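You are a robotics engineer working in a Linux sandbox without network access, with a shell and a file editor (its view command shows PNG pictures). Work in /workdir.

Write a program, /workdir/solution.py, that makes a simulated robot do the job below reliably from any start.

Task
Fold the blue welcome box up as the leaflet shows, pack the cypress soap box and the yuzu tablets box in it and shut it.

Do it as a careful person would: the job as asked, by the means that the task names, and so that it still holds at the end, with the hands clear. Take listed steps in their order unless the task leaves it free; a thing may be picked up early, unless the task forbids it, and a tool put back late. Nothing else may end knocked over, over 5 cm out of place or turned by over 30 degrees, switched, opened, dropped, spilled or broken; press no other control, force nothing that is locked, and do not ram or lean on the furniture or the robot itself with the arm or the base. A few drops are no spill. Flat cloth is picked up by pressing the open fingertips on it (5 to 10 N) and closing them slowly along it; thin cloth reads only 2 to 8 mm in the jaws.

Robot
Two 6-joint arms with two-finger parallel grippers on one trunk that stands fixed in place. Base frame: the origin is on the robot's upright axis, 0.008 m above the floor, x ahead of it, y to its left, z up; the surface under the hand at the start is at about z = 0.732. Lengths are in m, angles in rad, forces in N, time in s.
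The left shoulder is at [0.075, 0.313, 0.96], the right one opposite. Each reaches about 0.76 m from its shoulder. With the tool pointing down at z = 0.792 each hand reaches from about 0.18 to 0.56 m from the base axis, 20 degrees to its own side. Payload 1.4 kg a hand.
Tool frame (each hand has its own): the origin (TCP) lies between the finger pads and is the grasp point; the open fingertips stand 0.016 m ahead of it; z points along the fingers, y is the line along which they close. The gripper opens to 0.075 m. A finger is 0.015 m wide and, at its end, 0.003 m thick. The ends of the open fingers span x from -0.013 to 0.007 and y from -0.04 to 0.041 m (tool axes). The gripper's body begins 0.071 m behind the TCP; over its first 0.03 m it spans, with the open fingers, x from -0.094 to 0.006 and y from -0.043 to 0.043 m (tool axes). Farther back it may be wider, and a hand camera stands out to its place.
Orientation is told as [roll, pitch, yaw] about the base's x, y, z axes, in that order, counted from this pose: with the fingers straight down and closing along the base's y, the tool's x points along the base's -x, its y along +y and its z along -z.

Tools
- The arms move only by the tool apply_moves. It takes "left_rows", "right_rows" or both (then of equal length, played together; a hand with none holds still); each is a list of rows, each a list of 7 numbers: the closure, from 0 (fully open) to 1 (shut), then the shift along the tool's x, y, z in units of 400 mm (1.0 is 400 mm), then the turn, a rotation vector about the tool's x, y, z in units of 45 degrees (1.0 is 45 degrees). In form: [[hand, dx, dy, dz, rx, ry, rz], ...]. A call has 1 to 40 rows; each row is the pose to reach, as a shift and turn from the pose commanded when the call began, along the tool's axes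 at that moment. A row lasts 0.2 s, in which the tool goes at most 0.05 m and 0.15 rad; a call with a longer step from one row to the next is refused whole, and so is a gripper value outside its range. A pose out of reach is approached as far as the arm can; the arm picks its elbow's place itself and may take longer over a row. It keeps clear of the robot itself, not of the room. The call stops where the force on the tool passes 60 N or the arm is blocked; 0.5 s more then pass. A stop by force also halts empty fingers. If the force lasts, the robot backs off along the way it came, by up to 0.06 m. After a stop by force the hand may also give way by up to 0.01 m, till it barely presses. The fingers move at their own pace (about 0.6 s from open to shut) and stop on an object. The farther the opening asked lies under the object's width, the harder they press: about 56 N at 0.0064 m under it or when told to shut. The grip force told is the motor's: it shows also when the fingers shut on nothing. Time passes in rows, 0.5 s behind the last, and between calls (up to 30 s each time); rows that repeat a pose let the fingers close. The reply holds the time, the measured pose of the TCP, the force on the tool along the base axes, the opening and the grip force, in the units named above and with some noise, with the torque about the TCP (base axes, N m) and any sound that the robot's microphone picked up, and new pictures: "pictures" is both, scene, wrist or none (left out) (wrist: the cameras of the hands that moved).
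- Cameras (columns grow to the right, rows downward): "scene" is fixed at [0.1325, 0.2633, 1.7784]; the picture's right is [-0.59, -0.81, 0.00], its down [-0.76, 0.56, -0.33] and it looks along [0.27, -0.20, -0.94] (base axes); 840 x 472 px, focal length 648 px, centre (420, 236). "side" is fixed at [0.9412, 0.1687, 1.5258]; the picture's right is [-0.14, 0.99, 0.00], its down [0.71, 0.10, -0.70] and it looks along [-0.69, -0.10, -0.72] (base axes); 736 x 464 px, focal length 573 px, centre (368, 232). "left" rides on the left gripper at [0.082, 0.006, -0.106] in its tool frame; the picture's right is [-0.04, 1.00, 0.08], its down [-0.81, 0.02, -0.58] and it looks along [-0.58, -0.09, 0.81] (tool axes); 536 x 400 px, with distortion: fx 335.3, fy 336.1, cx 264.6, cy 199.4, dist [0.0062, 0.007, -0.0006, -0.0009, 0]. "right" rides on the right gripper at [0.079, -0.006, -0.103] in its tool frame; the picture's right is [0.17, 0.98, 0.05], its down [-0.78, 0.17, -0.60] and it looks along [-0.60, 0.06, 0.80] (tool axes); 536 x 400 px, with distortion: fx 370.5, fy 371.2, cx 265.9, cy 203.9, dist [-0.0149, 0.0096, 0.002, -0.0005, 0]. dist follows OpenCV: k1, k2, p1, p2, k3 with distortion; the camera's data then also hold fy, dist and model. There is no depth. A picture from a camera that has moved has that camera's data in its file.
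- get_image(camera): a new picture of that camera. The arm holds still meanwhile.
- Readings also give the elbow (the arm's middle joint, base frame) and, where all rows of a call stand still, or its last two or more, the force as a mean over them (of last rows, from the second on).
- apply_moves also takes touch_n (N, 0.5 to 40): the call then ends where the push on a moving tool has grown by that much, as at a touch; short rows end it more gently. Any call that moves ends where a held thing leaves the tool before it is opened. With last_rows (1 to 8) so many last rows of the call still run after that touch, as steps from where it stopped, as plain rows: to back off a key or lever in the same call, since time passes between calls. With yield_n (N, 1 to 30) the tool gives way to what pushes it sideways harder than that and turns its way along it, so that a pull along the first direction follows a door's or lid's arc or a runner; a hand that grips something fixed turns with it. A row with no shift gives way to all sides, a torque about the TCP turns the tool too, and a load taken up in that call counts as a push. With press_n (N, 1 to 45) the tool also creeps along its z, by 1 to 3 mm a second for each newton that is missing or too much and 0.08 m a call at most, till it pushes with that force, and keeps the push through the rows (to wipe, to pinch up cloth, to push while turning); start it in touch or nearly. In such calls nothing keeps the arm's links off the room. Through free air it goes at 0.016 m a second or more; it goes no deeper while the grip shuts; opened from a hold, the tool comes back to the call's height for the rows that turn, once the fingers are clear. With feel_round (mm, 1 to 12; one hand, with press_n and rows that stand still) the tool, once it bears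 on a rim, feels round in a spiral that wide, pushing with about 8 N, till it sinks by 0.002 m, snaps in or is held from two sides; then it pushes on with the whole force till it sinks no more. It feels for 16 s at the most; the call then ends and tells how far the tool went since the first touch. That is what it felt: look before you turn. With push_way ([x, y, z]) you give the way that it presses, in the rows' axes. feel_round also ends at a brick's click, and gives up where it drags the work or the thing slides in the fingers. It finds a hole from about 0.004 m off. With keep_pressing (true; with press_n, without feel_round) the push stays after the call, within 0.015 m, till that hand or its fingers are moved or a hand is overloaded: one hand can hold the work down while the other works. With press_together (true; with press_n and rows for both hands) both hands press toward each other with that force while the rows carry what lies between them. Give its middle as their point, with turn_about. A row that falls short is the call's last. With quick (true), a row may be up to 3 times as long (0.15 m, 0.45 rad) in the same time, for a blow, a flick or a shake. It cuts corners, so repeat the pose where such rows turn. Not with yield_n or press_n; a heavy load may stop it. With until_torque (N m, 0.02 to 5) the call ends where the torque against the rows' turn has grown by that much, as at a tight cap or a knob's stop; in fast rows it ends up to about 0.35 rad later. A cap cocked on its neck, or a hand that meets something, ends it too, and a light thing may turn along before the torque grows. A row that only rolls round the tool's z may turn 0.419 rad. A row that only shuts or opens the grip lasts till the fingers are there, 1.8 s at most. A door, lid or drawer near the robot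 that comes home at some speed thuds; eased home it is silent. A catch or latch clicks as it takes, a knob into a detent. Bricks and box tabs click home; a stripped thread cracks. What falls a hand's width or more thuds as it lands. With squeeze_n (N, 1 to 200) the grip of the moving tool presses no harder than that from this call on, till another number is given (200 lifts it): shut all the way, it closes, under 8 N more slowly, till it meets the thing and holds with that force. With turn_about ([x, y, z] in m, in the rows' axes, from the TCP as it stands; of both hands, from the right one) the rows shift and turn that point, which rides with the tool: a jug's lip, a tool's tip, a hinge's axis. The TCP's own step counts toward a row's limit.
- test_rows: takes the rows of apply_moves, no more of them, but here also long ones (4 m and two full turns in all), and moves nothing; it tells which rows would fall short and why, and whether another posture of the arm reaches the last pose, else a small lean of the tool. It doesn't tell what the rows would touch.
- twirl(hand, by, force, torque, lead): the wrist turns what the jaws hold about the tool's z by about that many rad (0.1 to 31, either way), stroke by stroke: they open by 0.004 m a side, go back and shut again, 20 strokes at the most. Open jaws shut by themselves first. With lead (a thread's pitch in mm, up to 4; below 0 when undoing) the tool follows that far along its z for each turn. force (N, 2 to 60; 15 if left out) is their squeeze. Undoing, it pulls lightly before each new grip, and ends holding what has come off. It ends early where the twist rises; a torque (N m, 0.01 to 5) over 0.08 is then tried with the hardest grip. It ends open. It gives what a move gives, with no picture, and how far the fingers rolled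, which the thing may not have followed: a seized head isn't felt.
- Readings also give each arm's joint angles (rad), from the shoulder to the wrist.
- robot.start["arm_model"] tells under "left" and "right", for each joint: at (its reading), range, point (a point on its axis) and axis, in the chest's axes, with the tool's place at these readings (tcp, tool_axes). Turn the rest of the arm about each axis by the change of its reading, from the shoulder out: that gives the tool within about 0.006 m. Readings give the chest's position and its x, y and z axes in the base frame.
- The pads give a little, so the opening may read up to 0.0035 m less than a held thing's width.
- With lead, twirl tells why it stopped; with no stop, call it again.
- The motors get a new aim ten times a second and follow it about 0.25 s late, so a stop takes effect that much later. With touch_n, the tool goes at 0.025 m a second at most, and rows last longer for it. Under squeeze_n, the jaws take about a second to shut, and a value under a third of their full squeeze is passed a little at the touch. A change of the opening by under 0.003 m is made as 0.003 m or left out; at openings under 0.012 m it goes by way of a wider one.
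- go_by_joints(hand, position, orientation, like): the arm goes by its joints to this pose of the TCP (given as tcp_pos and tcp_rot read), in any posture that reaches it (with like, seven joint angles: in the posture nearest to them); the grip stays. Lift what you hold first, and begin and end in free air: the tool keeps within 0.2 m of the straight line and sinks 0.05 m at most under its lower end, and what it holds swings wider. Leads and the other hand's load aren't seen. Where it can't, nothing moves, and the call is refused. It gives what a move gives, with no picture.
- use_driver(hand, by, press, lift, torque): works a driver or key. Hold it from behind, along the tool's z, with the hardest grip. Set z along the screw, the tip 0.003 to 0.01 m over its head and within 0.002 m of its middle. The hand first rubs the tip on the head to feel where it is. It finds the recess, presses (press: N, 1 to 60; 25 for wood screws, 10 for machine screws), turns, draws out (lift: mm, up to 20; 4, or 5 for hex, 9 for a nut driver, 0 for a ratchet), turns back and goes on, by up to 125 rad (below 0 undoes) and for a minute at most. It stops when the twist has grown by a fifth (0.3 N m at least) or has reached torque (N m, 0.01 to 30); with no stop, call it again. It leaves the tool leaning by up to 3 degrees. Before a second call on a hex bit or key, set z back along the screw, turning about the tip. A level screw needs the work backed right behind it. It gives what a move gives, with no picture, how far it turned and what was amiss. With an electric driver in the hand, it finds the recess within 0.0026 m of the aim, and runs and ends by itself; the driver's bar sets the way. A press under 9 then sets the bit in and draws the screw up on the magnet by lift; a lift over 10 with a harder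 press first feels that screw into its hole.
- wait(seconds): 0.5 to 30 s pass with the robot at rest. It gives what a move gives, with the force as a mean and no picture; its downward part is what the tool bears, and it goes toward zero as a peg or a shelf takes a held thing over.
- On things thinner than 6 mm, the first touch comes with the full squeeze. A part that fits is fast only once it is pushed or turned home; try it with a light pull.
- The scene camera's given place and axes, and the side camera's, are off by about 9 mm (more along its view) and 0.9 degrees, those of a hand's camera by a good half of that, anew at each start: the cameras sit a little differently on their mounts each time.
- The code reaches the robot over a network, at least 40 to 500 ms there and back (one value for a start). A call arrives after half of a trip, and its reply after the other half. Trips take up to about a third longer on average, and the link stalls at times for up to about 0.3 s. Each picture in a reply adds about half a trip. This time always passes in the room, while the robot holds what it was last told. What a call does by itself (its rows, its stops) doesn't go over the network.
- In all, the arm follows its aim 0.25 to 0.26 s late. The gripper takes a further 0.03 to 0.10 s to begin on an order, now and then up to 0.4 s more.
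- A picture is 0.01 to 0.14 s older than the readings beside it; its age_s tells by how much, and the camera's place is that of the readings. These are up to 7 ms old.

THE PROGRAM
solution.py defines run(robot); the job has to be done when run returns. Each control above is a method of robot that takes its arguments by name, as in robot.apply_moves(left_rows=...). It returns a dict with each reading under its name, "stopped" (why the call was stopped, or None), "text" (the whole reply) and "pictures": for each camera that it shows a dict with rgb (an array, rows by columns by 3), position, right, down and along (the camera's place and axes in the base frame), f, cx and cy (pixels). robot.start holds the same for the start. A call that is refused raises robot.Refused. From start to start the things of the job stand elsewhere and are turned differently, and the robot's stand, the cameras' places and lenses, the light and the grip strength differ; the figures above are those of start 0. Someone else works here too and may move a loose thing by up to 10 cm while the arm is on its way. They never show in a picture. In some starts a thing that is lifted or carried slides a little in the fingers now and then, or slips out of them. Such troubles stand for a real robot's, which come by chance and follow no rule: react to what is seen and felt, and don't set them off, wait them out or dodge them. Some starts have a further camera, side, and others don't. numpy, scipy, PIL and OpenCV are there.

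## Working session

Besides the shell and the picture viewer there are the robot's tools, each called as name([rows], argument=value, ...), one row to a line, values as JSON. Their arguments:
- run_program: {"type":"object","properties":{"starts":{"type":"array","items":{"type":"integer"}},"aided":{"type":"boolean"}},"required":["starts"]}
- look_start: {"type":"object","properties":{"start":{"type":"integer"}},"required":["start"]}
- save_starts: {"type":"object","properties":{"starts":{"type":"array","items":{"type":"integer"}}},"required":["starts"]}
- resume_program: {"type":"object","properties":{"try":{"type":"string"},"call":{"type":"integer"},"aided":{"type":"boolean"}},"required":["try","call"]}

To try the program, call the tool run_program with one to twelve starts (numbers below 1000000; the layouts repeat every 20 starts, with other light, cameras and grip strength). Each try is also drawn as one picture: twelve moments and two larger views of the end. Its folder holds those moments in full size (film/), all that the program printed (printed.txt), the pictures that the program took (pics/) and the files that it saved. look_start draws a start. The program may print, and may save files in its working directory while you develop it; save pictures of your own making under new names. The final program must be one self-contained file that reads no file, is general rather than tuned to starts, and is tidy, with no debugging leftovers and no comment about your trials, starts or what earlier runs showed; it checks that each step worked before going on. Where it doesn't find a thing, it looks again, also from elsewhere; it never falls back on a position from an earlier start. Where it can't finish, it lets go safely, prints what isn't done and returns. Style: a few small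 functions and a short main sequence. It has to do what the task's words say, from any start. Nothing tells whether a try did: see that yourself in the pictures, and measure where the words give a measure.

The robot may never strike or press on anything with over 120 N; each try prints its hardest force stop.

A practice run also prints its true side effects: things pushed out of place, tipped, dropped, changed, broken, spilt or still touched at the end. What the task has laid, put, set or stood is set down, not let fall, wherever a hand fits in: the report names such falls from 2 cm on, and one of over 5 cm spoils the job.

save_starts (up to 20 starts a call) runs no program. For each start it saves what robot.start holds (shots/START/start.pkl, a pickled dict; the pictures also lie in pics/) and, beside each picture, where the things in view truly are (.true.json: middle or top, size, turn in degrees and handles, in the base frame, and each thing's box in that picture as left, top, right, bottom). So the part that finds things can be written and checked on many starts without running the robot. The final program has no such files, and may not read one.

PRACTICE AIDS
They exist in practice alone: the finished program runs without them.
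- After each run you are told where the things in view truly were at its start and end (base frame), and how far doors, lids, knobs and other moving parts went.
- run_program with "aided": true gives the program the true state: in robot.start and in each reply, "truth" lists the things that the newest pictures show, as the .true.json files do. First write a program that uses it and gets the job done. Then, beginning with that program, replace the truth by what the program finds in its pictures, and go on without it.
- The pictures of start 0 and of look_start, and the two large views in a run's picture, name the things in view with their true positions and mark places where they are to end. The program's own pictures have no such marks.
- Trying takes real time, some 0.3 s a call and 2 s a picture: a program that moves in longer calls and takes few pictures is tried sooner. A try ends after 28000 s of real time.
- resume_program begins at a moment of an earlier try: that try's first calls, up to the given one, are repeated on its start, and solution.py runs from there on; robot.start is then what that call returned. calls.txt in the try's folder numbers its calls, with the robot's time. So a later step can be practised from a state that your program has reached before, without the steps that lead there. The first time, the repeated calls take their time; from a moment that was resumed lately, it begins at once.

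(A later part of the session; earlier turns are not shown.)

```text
truly, at the start (base frame, m): blue welcome box middle [0.271, 0.055, 0.739], turned -107.0 degrees; cypress soap box middle [0.454, -0.253, 0.746], turned -10.0 degrees; blue welcome box inside top [0.275, 0.054, 0.74], turned -107.0 degrees; yuzu tablets box middle [0.531, 0.333, 0.745], turned -165.0 degrees; blue welcome box right back ear middle [0.314, -0.075, 0.739], turned to 0.0 degrees (shut 90.0, open 0.0); blue welcome box right lid wing middle [0.394, -0.09, 0.739], turned to 0.0 degrees (shut 90.0, open 0.0); blue welcome box right outer wall middle [0.236, -0.062, 0.739], turned to -0.0 degrees (shut 90.0, open 0.0); blue welcome box right wall top middle [0.226, -0.093, 0.739], turned to -0.0 degrees (shut 90.0, open 0.0); blue welcome box right inner wall middle [0.217, -0.123, 0.739], turned to -0.0 degrees (shut 90.0, open 0.0); blue welcome box back wall middle [0.349, 0.032, 0.739], turned to -0.0 degrees (shut 90.0, open 0.0); blue welcome box lid middle [0.424, 0.009, 0.739], turned to -0.0 degrees (shut 90.0, open 0.0); blue welcome box right front ear middle [0.163, -0.029, 0.739], turned to -0.0 degrees (shut 90.0, open 0.0); blue welcome box tuck flap middle [0.496, -0.013, 0.739], turned to -0.0 degrees (shut 90.0, open 0.0); blue welcome box front wall middle [0.195, 0.079, 0.739], turned to 0.0 degrees (shut 90.0, open 0.0); blue welcome box left back ear middle [0.38, 0.14, 0.739], turned to 0.0 degrees (shut 90.0, open 0.0); blue welcome box left lid wing middle [0.454, 0.107, 0.739], turned to 0.0 degrees (shut 90.0, open 0.0)
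truly, at the end (base frame, m): blue welcome box middle [0.379, 0.002, 0.739], turned -92.0 degrees; cypress soap box middle [0.391, 0.004, 0.749], turned 88.0 degrees; blue welcome box inside top [0.383, 0.001, 0.74], turned -92.0 degrees; yuzu tablets box middle [0.392, 0.0, 0.766], turned 88.0 degrees; blue welcome box right wall top middle [0.376, -0.089, 0.797], turned to 92.0 degrees (shut 90.0, open 0.0); blue welcome box left wall top middle [0.381, 0.092, 0.796], turned to 94.0 degrees (shut 90.0, open 0.0); blue welcome box right front ear middle [0.347, -0.088, 0.766], turned to 89.4 degrees (shut 90.0, open 0.0); blue welcome box left front ear middle [0.352, 0.092, 0.766], turned to 89.4 degrees (shut 90.0, open 0.0); blue welcome box right outer wall middle [0.376, -0.092, 0.768], turned to 89.5 degrees (shut 90.0, open 0.0); blue welcome box left outer wall middle [0.381, 0.095, 0.768], turned to 89.5 degrees (shut 90.0, open 0.0); blue welcome box right inner wall middle [0.376, -0.085, 0.768], turned to 87.3 degrees (shut 90.0, open 0.0); blue welcome box right lid wing middle [0.377, -0.08, 0.773], turned to 92.0 degrees (shut 90.0, open 0.0); blue welcome box left inner wall middle [0.381, 0.088, 0.768], turned to 85.3 degrees (shut 90.0, open 0.0); blue welcome box left lid wing middle [0.382, 0.082, 0.773], turned to 93.0 degrees (shut 90.0, open 0.0); blue welcome box right back ear middle [0.404, -0.089, 0.766], turned to 89.5 degrees (shut 90.0, open 0.0); blue welcome box left back ear middle [0.41, 0.091, 0.766], turned to 89.4 degrees (shut 90.0, open 0.0)
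truly, parts that move: blue welcome box right back ear turns from 90 (shut) to 0 (open) degrees: 0 at the start, -16.1 to 149 on the way, 89.5 at the end; blue welcome box right lid wing turns from 90 (shut) to 0 (open) degrees: 0 at the start, 0 to 160.1 on the way, 92 at the end; blue welcome box right outer wall turns from 90 (shut) to 0 (open) degrees: -0 at the start, -0 to 90.4 on the way, 89.5 at the end; blue welcome box right wall top turns from 90 (shut) to 0 (open) degrees: -0 at the start, -0.5 to 93.8 on the way, 92 at the end; blue welcome box right inner wall turns from 90 (shut) to 0 (open) degrees: -0 at the start, -0 to 110.8 on the way, 87.3 at the end; blue welcome box back wall turns from 90 (shut) to 0 (open) degrees: -0 at the start, -0 to 143.7 on the way, 91.2 at the end; blue welcome box lid turns from 90 (shut) to 0 (open) degrees: -0 at the start, -8 to 91.5 on the way, 91.4 at the end; blue welcome box right front ear turns from 90 (shut) to 0 (open) degrees: -0 at the start, -19.1 to 150.6 on the way, 89.4 at the end
The box is folded, packed and shut.

start 406: the program ran to its end; ended at 1293 s after 674 calls; force stops 0; side effects: none; picture: runs/119_start406/film.png
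truly, at the start (base frame, m): blue welcome box middle [0.29, 0.174, 0.74], turned -82.0 degrees; cypress soap box middle [0.439, -0.124, 0.747], turned -144.0 degrees; blue welcome box inside top [0.294, 0.175, 0.742], turned -82.0 degrees; yuzu tablets box middle [0.399, 0.504, 0.747], turned 149.0 degrees; blue welcome box right wall top middle [0.311, 0.021, 0.74], turned to -0.0 degrees (shut 90.0, open 0.0); blue welcome box right front ear middle [0.227, 0.052, 0.74], turned to -0.0 degrees (shut 90.0, open 0.0); blue welcome box right outer wall middle [0.307, 0.053, 0.74], turned to -0.0 degrees (shut 90.0, open 0.0); blue welcome box right inner wall middle [0.316, -0.01, 0.74], turned to -0.0 degrees (shut 90.0, open 0.0); blue welcome box right back ear middle [0.384, 0.074, 0.74], turned to 0.0 degrees (shut 90.0, open 0.0); blue welcome box front wall middle [0.211, 0.163, 0.74], turned to 0.0 degrees (shut 90.0, open 0.0); blue welcome box back wall middle [0.37, 0.185, 0.74], turned to -0.0 degrees (shut 90.0, open 0.0); blue welcome box right lid wing middle [0.462, 0.094, 0.74], turned to 0.0 degrees (shut 90.0, open 0.0); blue pyjama top middle [0.406, 0.788, 0.773], its own corners (two of the hem, then the upper outer ends) [[0.452, 0.698, 0.742], [0.441, 0.789, 0.74], [0.466, 0.867, 0.743], [0.317, 0.739, 0.74]], the middle of its top edge [0.351, 0.875, 0.749], 23% lying open; blue welcome box lid middle [0.448, 0.196, 0.74], turned to -0.0 degrees (shut 90.0, open 0.0); blue welcome box left front ear middle [0.196, 0.275, 0.74], turned to -0.0 degrees (shut 90.0, open 0.0); blue welcome box left inner wall middle [0.265, 0.359, 0.74], turned to -0.0 degrees (shut 90.0, open 0.0)
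truly, at the end (base frame, m): blue welcome box middle [0.382, 0.015, 0.74], turned -89.0 degrees; cypress soap box middle [0.396, 0.016, 0.75], turned -89.0 degrees; blue welcome box inside top [0.386, 0.015, 0.742], turned -89.0 degrees; yuzu tablets box middle [0.397, 0.014, 0.768], turned 90.0 degrees; blue welcome box left wall top middle [0.379, 0.106, 0.798], turned to 94.7 degrees (shut 90.0, open 0.0); blue welcome box left front ear middle [0.35, 0.105, 0.768], turned to 89.4 degrees (shut 90.0, open 0.0); blue welcome box left outer wall middle [0.379, 0.109, 0.769], turned to 89.5 degrees (shut 90.0, open 0.0); blue welcome box right wall top middle [0.384, -0.075, 0.798], turned to 92.5 degrees (shut 90.0, open 0.0); blue welcome box left lid wing middle [0.38, 0.096, 0.776], turned to 94.1 degrees (shut 90.0, open 0.0); blue welcome box left inner wall middle [0.38, 0.102, 0.769], turned to 84.6 degrees (shut 90.0, open 0.0); blue welcome box right front ear middle [0.354, -0.075, 0.768], turned to 89.4 degrees (shut 90.0, open 0.0); blue welcome box left back ear middle [0.408, 0.106, 0.767], turned to 89.5 degrees (shut 90.0, open 0.0); blue welcome box right outer wall middle [0.384, -0.078, 0.769], turned to 89.5 degrees (shut 90.0, open 0.0); blue welcome box right lid wing middle [0.384, -0.067, 0.776], turned to 90.0 degrees (shut 90.0, open 0.0); blue welcome box right inner wall middle [0.384, -0.071, 0.77], turned to 86.8 degrees (shut 90.0, open 0.0); blue welcome box right back ear middle [0.412, -0.074, 0.767], turned to 89.5 degrees (shut 90.0, open 0.0)
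truly, parts that move: blue welcome box right wall top turns from 90 (shut) to 0 (open) degrees: -0 at the start, -0.5 to 98.3 on the way, 92.5 at the end; blue welcome box right front ear turns from 90 (shut) to 0 (open) degrees: -0 at the start, -9 to 151.6 on the way, 89.4 at the end; blue welcome box right outer wall turns from 90 (shut) to 0 (open) degrees: -0 at the start, -0.5 to 90.3 on the way, 89.5 at the end; blue welcome box right inner wall turns from 90 (shut) to 0 (open) degrees: -0 at the start, -0 to 111.1 on the way, 86.8 at the end; blue welcome box right back ear turns from 90 (shut) to 0 (open) degrees: 0 at the start, -9.6 to 149.4 on the way, 89.5 at the end; blue welcome box front wall turns from 90 (shut) to 0 (open) degrees: 0 at the start, 0 to 141.4 on the way, 89.3 at the end; blue welcome box back wall turns from 90 (shut) to 0 (open) degrees: -0 at the start, -0 to 141.4 on the way, 91.1 at the end; blue welcome box right lid wing turns from 90 (shut) to 0 (open) degrees: 0 at the start, -0.1 to 156.8 on the way, 90 at the end
The box is folded, packed and shut.

start 407: the program ran to its end; ended at 1077 s after 584 calls; force stops 0; side effects: none; picture: runs/119_start407/film.png
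truly, at the start (base frame, m): blue welcome box middle [0.351, -0.049, 0.735], turned -125.0 degrees; cypress soap box middle [0.482, -0.322, 0.743], turned -16.0 degrees; blue welcome box inside top [0.354, -0.051, 0.736], turned -125.0 degrees; yuzu tablets box middle [0.415, 0.289, 0.741], turned -123.0 degrees; blue welcome box left front ear middle [0.35, 0.089, 0.735], turned to -0.0 degrees (shut 90.0, open 0.0); blue welcome box left wall top middle [0.439, 0.078, 0.735], turned to -0.0 degrees (shut 90.0, open 0.0); blue welcome box left inner wall middle [0.457, 0.104, 0.735], turned to -0.0 degrees (shut 90.0, open 0.0); blue welcome box left outer wall middle [0.421, 0.052, 0.735], turned to -0.0 degrees (shut 90.0, open 0.0); blue welcome box front wall middle [0.285, -0.003, 0.735], turned to 0.0 degrees (shut 90.0, open 0.0); blue welcome box left back ear middle [0.48, -0.002, 0.735], turned to 0.0 degrees (shut 90.0, open 0.0); blue welcome box back wall middle [0.417, -0.095, 0.735], turned to -0.0 degrees (shut 90.0, open 0.0); welcome box leaflet middle [0.67, 0.092, 0.866], turned -74.0 degrees; blue welcome box left lid wing middle [0.541, -0.056, 0.735], turned to 0.0 degrees (shut 90.0, open 0.0); blue welcome box right front ear middle [0.221, -0.095, 0.735], turned to -0.0 degrees (shut 90.0, open 0.0); blue welcome box right outer wall middle [0.28, -0.149, 0.735], turned to -0.0 degrees (shut 90.0, open 0.0); blue welcome box lid middle [0.481, -0.14, 0.735], turned to -0.0 degrees (shut 90.0, open 0.0)
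truly, at the end (base frame, m): blue welcome box middle [0.389, 0.004, 0.735], turned -90.0 degrees; cypress soap box middle [0.402, 0.002, 0.746], turned 90.0 degrees; blue welcome box inside top [0.393, 0.004, 0.736], turned -90.0 degrees; yuzu tablets box middle [0.408, 0.001, 0.763], turned 92.0 degrees; blue welcome box left wall top middle [0.39, 0.095, 0.792], turned to 94.1 degrees (shut 90.0, open 0.0); blue welcome box right wall top middle [0.389, -0.086, 0.793], turned to 91.9 degrees (shut 90.0, open 0.0); blue welcome box left front ear middle [0.36, 0.095, 0.762], turned to 89.4 degrees (shut 90.0, open 0.0); blue welcome box right front ear middle [0.36, -0.086, 0.762], turned to 89.4 degrees (shut 90.0, open 0.0); blue welcome box left outer wall middle [0.39, 0.098, 0.764], turned to 89.5 degrees (shut 90.0, open 0.0); blue welcome box right outer wall middle [0.389, -0.089, 0.764], turned to 89.5 degrees (shut 90.0, open 0.0); blue welcome box left inner wall middle [0.39, 0.091, 0.764], turned to 85.2 degrees (shut 90.0, open 0.0); blue welcome box left lid wing middle [0.391, 0.085, 0.769], turned to 93.5 degrees (shut 90.0, open 0.0); blue welcome box right inner wall middle [0.389, -0.082, 0.764], turned to 87.4 degrees (shut 90.0, open 0.0); blue welcome box right lid wing middle [0.39, -0.076, 0.769], turned to 92.9 degrees (shut 90.0, open 0.0); blue welcome box left back ear middle [0.418, 0.095, 0.762], turned to 89.5 degrees (shut 90.0, open 0.0); blue welcome box right back ear middle [0.418, -0.086, 0.762], turned to 89.5 degrees (shut 90.0, open 0.0)
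truly, parts that move: blue welcome box left front ear turns from 90 (shut) to 0 (open) degrees: -0 at the start, -13.2 to 149.5 on the way, 89.4 at the end; blue welcome box left wall top turns from 90 (shut) to 0 (open) degrees: -0 at the start, -0 to 99.2 on the way, 94.1 at the end; blue welcome box left inner wall turns from 90 (shut) to 0 (open) degrees: -0 at the start, -0 to 111.3 on the way, 85.2 at the end; blue welcome box left outer wall turns from 90 (shut) to 0 (open) degrees: -0 at the start, -0 to 90.4 on the way, 89.5 at the end; blue welcome box front wall turns from 90 (shut) to 0 (open) degrees: 0 at the start, 0 to 142.7 on the way, 89.2 at the end; blue welcome box left back ear turns from 90 (shut) to 0 (open) degrees: 0 at the start, -15.3 to 147.7 on the way, 89.5 at the end; blue welcome box back wall turns from 90 (shut) to 0 (open) degrees: -0 at the start, -0 to 143.6 on the way, 91.2 at the end; blue welcome box left lid wing turns from 90 (shut) to 0 (open) degrees: 0 at the start, -0.1 to 163.2 on the way, 93.5 at the end
The box is folded, packed and shut.

start 408: the program ran to its end; ended at 1204 s after 547 calls; force stops 0; side effects: none; picture: runs/119_start408/film.png
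truly, at the start (base frame, m): blue welcome box middle [0.337, 0.084, 0.74], turned -122.0 degrees; cypress soap box middle [0.466, -0.296, 0.747], turned -92.0 degrees; blue welcome box inside top [0.34, 0.082, 0.742], turned -122.0 degrees; yuzu tablets box middle [0.549, 0.358, 0.747], turned -83.0 degrees; blue welcome box right back ear middle [0.345, -0.053, 0.74], turned to 0.0 degrees (shut 90.0, open 0.0); blue welcome box right wall top middle [0.255, -0.048, 0.74], turned to -0.0 degrees (shut 90.0, open 0.0); blue welcome box right inner wall middle [0.238, -0.074, 0.74], turned to -0.0 degrees (shut 90.0, open 0.0); blue welcome box right outer wall middle [0.272, -0.02, 0.74], turned to -0.0 degrees (shut 90.0, open 0.0); blue welcome box right lid wing middle [0.418, -0.088, 0.74], turned to 0.0 degrees (shut 90.0, open 0.0); blue welcome box right front ear middle [0.21, 0.03, 0.74], turned to -0.0 degrees (shut 90.0, open 0.0); blue welcome box back wall middle [0.405, 0.041, 0.74], turned to -0.0 degrees (shut 90.0, open 0.0); blue welcome box lid middle [0.472, -0.001, 0.74], turned to -0.0 degrees (shut 90.0, open 0.0); blue welcome box front wall middle [0.269, 0.126, 0.74], turned to 0.0 degrees (shut 90.0, open 0.0); blue welcome box tuck flap middle [0.536, -0.04, 0.74], turned to -0.0 degrees (shut 90.0, open 0.0); blue welcome box left back ear middle [0.464, 0.137, 0.74], turned to 0.0 degrees (shut 90.0, open 0.0); blue welcome box left lid wing middle [0.527, 0.087, 0.74], turned to 0.0 degrees (shut 90.0, open 0.0)
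truly, at the end (base frame, m): blue welcome box middle [0.381, 0.014, 0.74], turned -92.0 degrees; cypress soap box middle [0.392, 0.013, 0.75], turned -91.0 degrees; blue welcome box inside top [0.385, 0.014, 0.742], turned -92.0 degrees; yuzu tablets box middle [0.394, 0.009, 0.768], turned -92.0 degrees; blue welcome box left wall top middle [0.384, 0.104, 0.798], turned to 92.2 degrees (shut 90.0, open 0.0); blue welcome box left front ear middle [0.354, 0.105, 0.768], turned to 89.4 degrees (shut 90.0, open 0.0); blue welcome box right wall top middle [0.378, -0.076, 0.798], turned to 92.3 degrees (shut 90.0, open 0.0); blue welcome box right front ear middle [0.349, -0.075, 0.768], turned to 89.4 degrees (shut 90.0, open 0.0); blue welcome box left outer wall middle [0.384, 0.108, 0.769], turned to 89.5 degrees (shut 90.0, open 0.0); blue welcome box left lid wing middle [0.384, 0.095, 0.775], turned to 91.8 degrees (shut 90.0, open 0.0); blue welcome box left inner wall middle [0.383, 0.1, 0.77], turned to 87.1 degrees (shut 90.0, open 0.0); blue welcome box right outer wall middle [0.378, -0.079, 0.769], turned to 89.5 degrees (shut 90.0, open 0.0); blue welcome box right inner wall middle [0.378, -0.072, 0.77], turned to 87.0 degrees (shut 90.0, open 0.0); blue welcome box right lid wing middle [0.38, -0.067, 0.775], turned to 93.1 degrees (shut 90.0, open 0.0); blue welcome box left back ear middle [0.412, 0.103, 0.767], turned to 89.4 degrees (shut 90.0, open 0.0); blue welcome box right back ear middle [0.407, -0.077, 0.767], turned to 89.5 degrees (shut 90.0, open 0.0)
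truly, parts that move: blue welcome box right back ear turns from 90 (shut) to 0 (open) degrees: 0 at the start, -27.8 to 149.6 on the way, 89.5 at the end; blue welcome box right wall top turns from 90 (shut) to 0 (open) degrees: -0 at the start, -0.6 to 99.4 on the way, 92.3 at the end; blue welcome box right inner wall turns from 90 (shut) to 0 (open) degrees: -0 at the start, -0 to 110.2 on the way, 87 at the end; blue welcome box right outer wall turns from 90 (shut) to 0 (open) degrees: -0 at the start, -0.1 to 90.4 on the way, 89.5 at the end; blue welcome box right lid wing turns from 90 (shut) to 0 (open) degrees: 0 at the start, 0 to 161.7 on the way, 93.1 at the end; blue welcome box right front ear turns from 90 (shut) to 0 (open) degrees: -0 at the start, -20.1 to 149.8 on the way, 89.4 at the end; blue welcome box back wall turns from 90 (shut) to 0 (open) degrees: -0 at the start, -0 to 148 on the way, 91.1 at the end; blue welcome box lid turns from 90 (shut) to 0 (open) degrees: -0 at the start, -9.8 to 91.5 on the way, 91.4 at the end
The box is folded, packed and shut.

start 409: the program ran to its end; ended at 1038 s after 520 calls; force stops 0; side effects: none; picture: runs/119_start409/film.png
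truly, at the start (base frame, m): blue welcome box middle [0.345, 0.054, 0.749], turned -93.0 degrees; cypress soap box middle [0.515, -0.247, 0.757], turned 140.0 degrees; blue welcome box inside top [0.349, 0.054, 0.751], turned -93.0 degrees; yuzu tablets box middle [0.573, 0.34, 0.756], turned 129.0 degrees; blue welcome box left inner wall middle [0.356, 0.24, 0.749], turned to -0.0 degrees (shut 90.0, open 0.0); blue welcome box left wall top middle [0.354, 0.208, 0.749], turned to -0.0 degrees (shut 90.0, open 0.0); blue welcome box right inner wall middle [0.334, -0.132, 0.749], turned to -0.0 degrees (shut 90.0, open 0.0); blue welcome box left front ear middle [0.273, 0.171, 0.749], turned to -0.0 degrees (shut 90.0, open 0.0); blue welcome box left outer wall middle [0.352, 0.176, 0.749], turned to -0.0 degrees (shut 90.0, open 0.0); blue welcome box right wall top middle [0.336, -0.101, 0.749], turned to -0.0 degrees (shut 90.0, open 0.0); blue welcome box left back ear middle [0.431, 0.161, 0.749], turned to 0.0 degrees (shut 90.0, open 0.0); blue welcome box right outer wall middle [0.338, -0.069, 0.749], turned to -0.0 degrees (shut 90.0, open 0.0); blue welcome box right front ear middle [0.26, -0.054, 0.749], turned to -0.0 degrees (shut 90.0, open 0.0); blue welcome box right back ear middle [0.418, -0.063, 0.749], turned to 0.0 degrees (shut 90.0, open 0.0)
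truly, at the end (base frame, m): blue welcome box middle [0.384, 0.012, 0.749], turned -92.0 degrees; cypress soap box middle [0.397, 0.012, 0.76], turned -92.0 degrees; blue welcome box inside top [0.388, 0.011, 0.751], turned -92.0 degrees; yuzu tablets box middle [0.393, 0.009, 0.778], turned 87.0 degrees; blue welcome box left wall top middle [0.387, 0.102, 0.807], turned to 94.2 degrees (shut 90.0, open 0.0); blue welcome box left front ear middle [0.358, 0.103, 0.777], turned to 89.4 degrees (shut 90.0, open 0.0); blue welcome box right wall top middle [0.38, -0.079, 0.807], turned to 92.2 degrees (shut 90.0, open 0.0); blue welcome box left outer wall middle [0.387, 0.105, 0.778], turned to 89.5 degrees (shut 90.0, open 0.0); blue welcome box left lid wing middle [0.388, 0.093, 0.784], turned to 91.9 degrees (shut 90.0, open 0.0); blue welcome box left inner wall middle [0.387, 0.098, 0.778], turned to 85.1 degrees (shut 90.0, open 0.0); blue welcome box right front ear middle [0.351, -0.077, 0.777], turned to 89.4 degrees (shut 90.0, open 0.0); blue welcome box right outer wall middle [0.38, -0.082, 0.778], turned to 89.5 degrees (shut 90.0, open 0.0); blue welcome box left back ear middle [0.416, 0.1, 0.776], turned to 89.5 degrees (shut 90.0, open 0.0); blue welcome box right inner wall middle [0.38, -0.075, 0.779], turned to 87.1 degrees (shut 90.0, open 0.0); blue welcome box right lid wing middle [0.382, -0.07, 0.784], turned to 92.0 degrees (shut 90.0, open 0.0); blue welcome box right back ear middle [0.409, -0.08, 0.776], turned to 89.5 degrees (shut 90.0, open 0.0)
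truly, parts that move: blue welcome box left inner wall turns from 90 (shut) to 0 (open) degrees: -0 at the start, -0 to 109.2 on the way, 85.1 at the end; blue welcome box left wall top turns from 90 (shut) to 0 (open) degrees: -0 at the start, -0 to 99.5 on the way, 94.2 at the end; blue welcome box right inner wall turns from 90 (shut) to 0 (open) degrees: -0 at the start, -0 to 110.4 on the way, 87.1 at the end; blue welcome box left front ear turns from 90 (shut) to 0 (open) degrees: -0 at the start, -19.2 to 151.3 on the way, 89.4 at the end; blue welcome box left outer wall turns from 90 (shut) to 0 (open) degrees: -0 at the start, -0 to 90.4 on the way, 89.5 at the end; blue welcome box right wall top turns from 90 (shut) to 0 (open) degrees: -0 at the start, -0.5 to 97.5 on the way, 92.2 at the end; blue welcome box left back ear turns from 90 (shut) to 0 (open) degrees: 0 at the start, -19.1 to 146.9 on the way, 89.5 at the end; blue welcome box right outer wall turns from 90 (shut) to 0 (open) degrees: -0 at the start, -0 to 90.4 on the way, 89.5 at the end
The box is folded, packed and shut.

start 410: the program ran to its end; ended at 3435 s after 2006 calls; force stops 0; side effects: none; picture: runs/119_start410/film.png
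truly, at the start (base frame, m): blue welcome box middle [0.394, 0.13, 0.739], turned -95.0 degrees; cypress soap box middle [0.581, -0.092, 0.746], turned 88.0 degrees; blue welcome box inside top [0.398, 0.13, 0.74], turned -95.0 degrees; yuzu tablets box middle [0.56, 0.368, 0.745], turned 99.0 degrees; blue welcome box left inner wall middle [0.411, 0.316, 0.739], turned to -0.0 degrees (shut 90.0, open 0.0); blue welcome box left wall top middle [0.408, 0.284, 0.739], turned to -0.0 degrees (shut 90.0, open 0.0); blue welcome box left front ear middle [0.326, 0.249, 0.739], turned to -0.0 degrees (shut 90.0, open 0.0); blue welcome box left outer wall middle [0.405, 0.252, 0.739], turned to -0.0 degrees (shut 90.0, open 0.0); blue pyjama top middle [0.609, 0.72, 0.771], its own corners (two of the hem, then the upper outer ends) [[0.647, 0.626, 0.741], [0.645, 0.718, 0.739], [0.676, 0.793, 0.741], [0.516, 0.679, 0.738]], the middle of its top edge [0.563, 0.812, 0.748], 23% lying open; blue welcome box right inner wall middle [0.377, -0.055, 0.739], turned to -0.0 degrees (shut 90.0, open 0.0)
truly, at the end (base frame, m): blue welcome box middle [0.38, 0.029, 0.739], turned -92.0 degrees; cypress soap box middle [0.394, 0.032, 0.749], turned 88.0 degrees; blue welcome box inside top [0.384, 0.029, 0.74], turned -92.0 degrees; yuzu tablets box middle [0.716, 0.391, 0.745], turned 81.0 degrees; blue welcome box left wall top middle [0.384, 0.119, 0.797], turned to 92.8 degrees (shut 90.0, open 0.0); blue welcome box left lid wing middle [0.437, 0.13, 0.847], turned to 1.3 degrees (shut 90.0, open 0.0); blue welcome box left front ear middle [0.354, 0.12, 0.767], turned to 89.4 degrees (shut 90.0, open 0.0); blue welcome box left outer wall middle [0.384, 0.123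, 0.768], turned to 89.5 degrees (shut 90.0, open 0.0); blue welcome box right lid wing middle [0.429, -0.076, 0.847], turned to 1.4 degrees (shut 90.0, open 0.0); blue welcome box left inner wall middle [0.384, 0.116, 0.768], turned to 86.5 degrees (shut 90.0, open 0.0); blue welcome box right wall top middle [0.377, -0.061, 0.797], turned to 92.6 degrees (shut 90.0, open 0.0); blue welcome box right front ear middle [0.347, -0.06, 0.767], turned to 89.4 degrees (shut 90.0, open 0.0); blue welcome box left back ear middle [0.413, 0.118, 0.767], turned to 89.4 degrees (shut 90.0, open 0.0); blue welcome box right outer wall middle [0.377, -0.064, 0.768], turned to 89.5 degrees (shut 90.0, open 0.0); blue welcome box right inner wall middle [0.377, -0.057, 0.768], turned to 86.7 degrees (shut 90.0, open 0.0); blue welcome box right back ear middle [0.406, -0.062, 0.767], turned to 89.4 degrees (shut 90.0, open 0.0)
truly, parts that move: blue welcome box left inner wall turns from 90 (shut) to 0 (open) degrees: -0 at the start, -0 to 109.8 on the way, 86.5 at the end; blue welcome box left wall top turns from 90 (shut) to 0 (open) degrees: -0 at the start, -0 to 99.6 on the way, 92.8 at the end; blue welcome box left front ear turns from 90 (shut) to 0 (open) degrees: -0 at the start, -28.3 to 147.3 on the way, 89.4 at the end; blue welcome box left outer wall turns from 90 (shut) to 0 (open) degrees: -0 at the start, -0 to 90.4 on the way, 89.5 at the end; blue welcome box right inner wall turns from 90 (shut) to 0 (open) degrees: -0 at the start, -0.1 to 109.5 on the way, 86.7 at the end; blue welcome box front wall turns from 90 (shut) to 0 (open) degrees: 0 at the start, 0 to 148.7 on the way, 89.2 at the end; blue welcome box left back ear turns from 90 (shut) to 0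 (open) degrees: 0 at the start, -19.4 to 149.2 on the way, 89.4 at the end; blue welcome box back wall turns from 90 (shut) to 0 (open) degrees: -0 at the start, -0 to 144.9 on the way, 89.4 at the end
Stopped, since a small box could not be put in. Not done: packing, shutting the lid.

start 411: the program ran to its end; ended at 1203 s after 641 calls; force stops 0; side effects: none; picture: runs/119_start411/film.png
truly, at the start (base frame, m): blue welcome box middle [0.294, 0.116, 0.736], turned -85.0 degrees; cypress soap box middle [0.473, -0.088, 0.743], turned 67.0 degrees; blue welcome box inside top [0.298, 0.116, 0.737], turned -85.0 degrees; yuzu tablets box middle [0.372, 0.49, 0.743], turned 26.0 degrees; blue welcome box left inner wall middle [0.279, 0.301, 0.736], turned to -0.0 degrees (shut 90.0, open 0.0); blue welcome box left wall top middle [0.282, 0.27, 0.736], turned to -0.0 degrees (shut 90.0, open 0.0); blue welcome box left outer wall middle [0.284, 0.238, 0.736], turned to -0.0 degrees (shut 90.0, open 0.0); blue welcome box left back ear middle [0.364, 0.234, 0.736], turned to 0.0 degrees (shut 90.0, open 0.0); blue welcome box left front ear middle [0.206, 0.221, 0.736], turned to -0.0 degrees (shut 90.0, open 0.0); blue welcome box left lid wing middle [0.445, 0.231, 0.736], turned to 0.0 degrees (shut 90.0, open 0.0); blue welcome box back wall middle [0.374, 0.122, 0.736], turned to -0.0 degrees (shut 90.0, open 0.0); blue welcome box lid middle [0.453, 0.128, 0.736], turned to -0.0 degrees (shut 90.0, open 0.0); blue welcome box front wall middle [0.214, 0.109, 0.736], turned to 0.0 degrees (shut 90.0, open 0.0); welcome box leaflet middle [0.654, 0.244, 0.867], turned -90.0 degrees; blue welcome box tuck flap middle [0.528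, 0.134, 0.736], turned to -0.0 degrees (shut 90.0, open 0.0); blue welcome box right inner wall middle [0.309, -0.07, 0.736], turned to -0.0 degrees (shut 90.0, open 0.0)
truly, at the end (base frame, m): blue welcome box middle [0.387, 0.019, 0.736], turned -89.0 degrees; cypress soap box middle [0.4, 0.017, 0.746], turned 93.0 degrees; blue welcome box inside top [0.391, 0.019, 0.737], turned -89.0 degrees; yuzu tablets box middle [0.401, 0.018, 0.763], turned -89.0 degrees; blue welcome box left wall top middle [0.386, 0.109, 0.793], turned to 94.1 degrees (shut 90.0, open 0.0); blue welcome box right wall top middle [0.388, -0.071, 0.793], turned to 94.2 degrees (shut 90.0, open 0.0); blue welcome box left front ear middle [0.357, 0.109, 0.763], turned to 89.4 degrees (shut 90.0, open 0.0); blue welcome box right front ear middle [0.359, -0.071, 0.763], turned to 89.4 degrees (shut 90.0, open 0.0); blue welcome box left outer wall middle [0.386, 0.113, 0.765], turned to 89.5 degrees (shut 90.0, open 0.0); blue welcome box left lid wing middle [0.388, 0.101, 0.77], turned to 89.8 degrees (shut 90.0, open 0.0); blue welcome box right outer wall middle [0.388, -0.074, 0.765], turned to 89.5 degrees (shut 90.0, open 0.0); blue welcome box left inner wall middle [0.386, 0.105, 0.765], turned to 85.2 degrees (shut 90.0, open 0.0); blue welcome box right lid wing middle [0.389, -0.063, 0.77], turned to 90.6 degrees (shut 90.0, open 0.0); blue welcome box right inner wall middle [0.388, -0.067, 0.765], turned to 85.1 degrees (shut 90.0, open 0.0); blue welcome box left back ear middle [0.415, 0.109, 0.763], turned to 89.5 degrees (shut 90.0, open 0.0); blue welcome box right back ear middle [0.417, -0.071, 0.763], turned to 89.5 degrees (shut 90.0, open 0.0)
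truly, parts that move: blue welcome box left inner wall turns from 90 (shut) to 0 (open) degrees: -0 at the start, -0 to 110.5 on the way, 85.2 at the end; blue welcome box left wall top turns from 90 (shut) to 0 (open) degrees: -0 at the start, -0 to 99.6 on the way, 94.1 at the end; blue welcome box left outer wall turns from 90 (shut) to 0 (open) degrees: -0 at the start, -0 to 90.4 on the way, 89.5 at the end; blue welcome box left back ear turns from 90 (shut) to 0 (open) degrees: 0 at the start, -17.1 to 149.2 on the way, 89.5 at the end; blue welcome box left front ear turns from 90 (shut) to 0 (open) degrees: -0 at the start, -8.7 to 145.3 on the way, 89.4 at the end; blue welcome box left lid wing turns from 90 (shut) to 0 (open) degrees: 0 at the start, 0 to 156.5 on the way, 89.8 at the end; blue welcome box back wall turns from 90 (shut) to 0 (open) degrees: -0 at the start, -0 to 144.2 on the way, 91.1 at the end; blue welcome box lid turns from 90 (shut) to 0 (open) degrees: -0 at the start, -9.3 to 91.5 on the way, 91.5 at the end
The box is folded, packed and shut.
```

View /workdir/runs/119_start400/film.png

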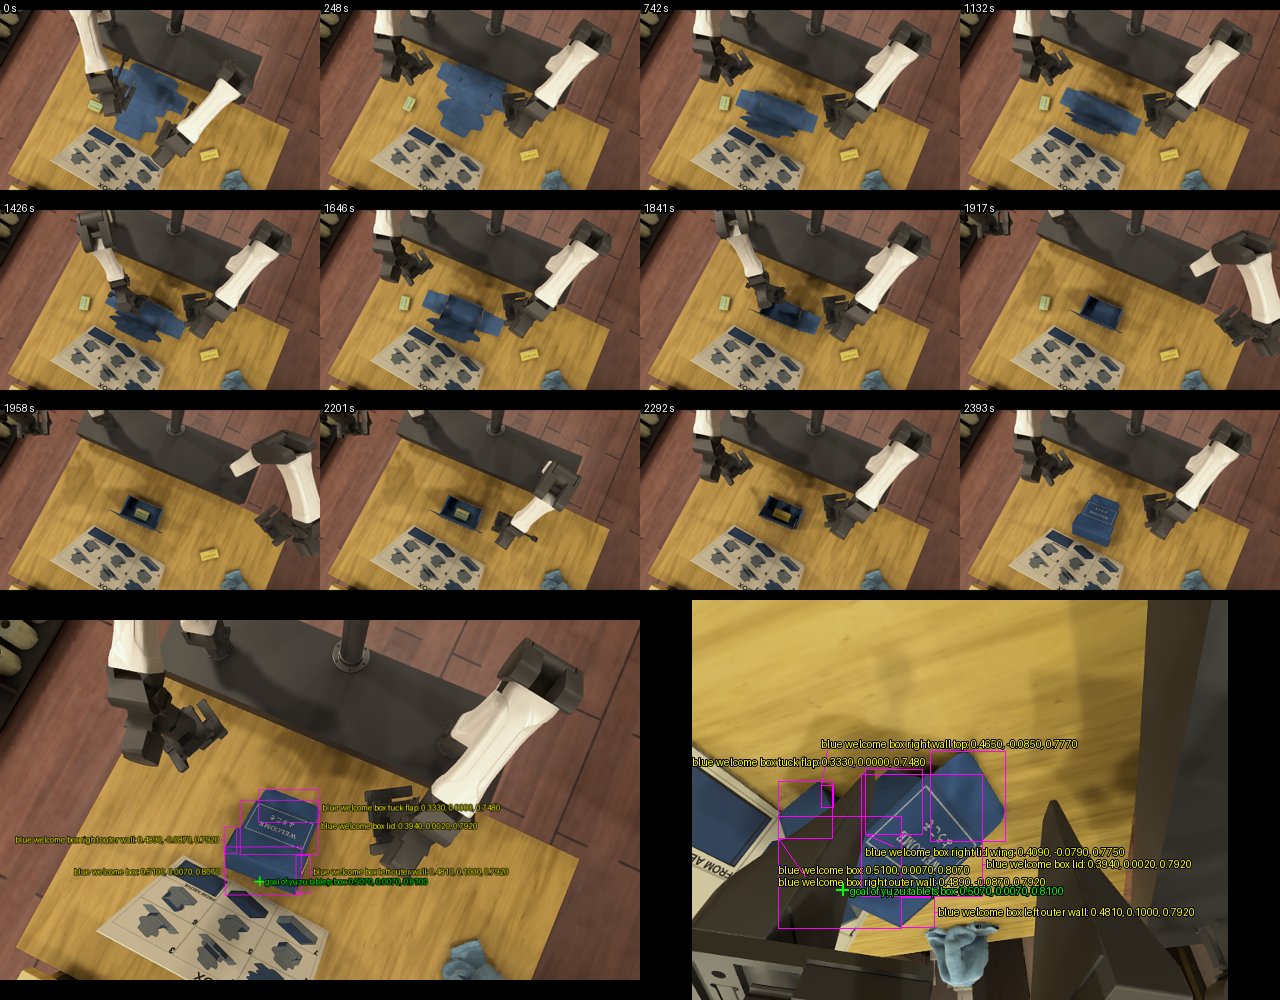

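View /workdir/runs/119_start410/film.png

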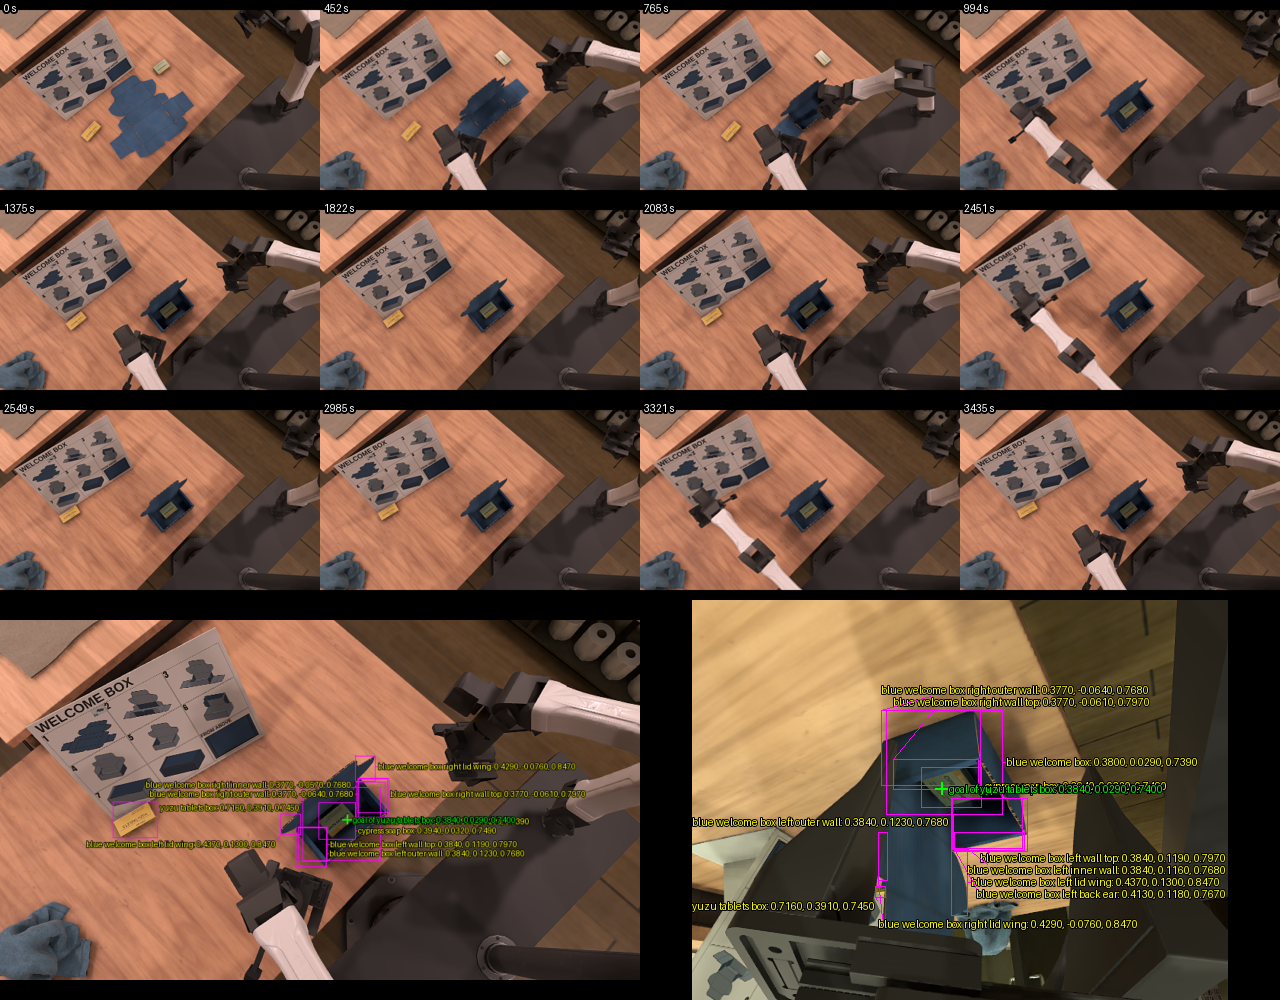

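```bash
cd /workdir && ls src dev keep && wc -l src/*.py && ls runs/119_start400 && ls runs/119_start400/pics | wc -l && ls runs/119_start410/pics | wc -l
```

```text
dev:
boxm.py
cal.pkl
cal0.pkl
chk.py
crop.py
dbg.py
do.sh
e1.py
e2.py
e3.py
e4.py
ears.py
ed.py
ends.py
fit0.py
fs.py
g3.py
geo.py
grip_pre.txt
hook.py
kin.py
lay.py
leaf.py
lg.py
lib0.py
lids.py
lk.py
mk.sh
mkcal.py
mock.py
mont.py
opt.py
pre.py
pv.py
rig.py
rolls.py
steps.py
sum.py
sz.py
t.py
t50.txt
tc.py
ti.py
tl.py
tr.sh
tray.py
tucks.py
view.py
ws.py

keep:
i_shut_072.py
sol_062.py
sol_071.py
sol_081.py
sol_094.py
sol_098.py
sol_103.py
sol_119.py
src_079
src_090
src_094
src_098
src_103

src:
a_geo.py
b_box.py
c_see.py
d_arm.py
e_rig.py
f_items.py
g_fold.py
h_pack.py
i_shut.py
z_main.py
  116 src/a_geo.py
   84 src/b_box.py
  175 src/c_see.py
  144 src/d_arm.py
  239 src/e_rig.py
   73 src/f_items.py
  371 src/g_fold.py
  174 src/h_pack.py
  152 src/i_shut.py
   20 src/z_main.py
 1548 total
calls.txt
film
film.png
pics
printed.txt
solution.py
558
406
```

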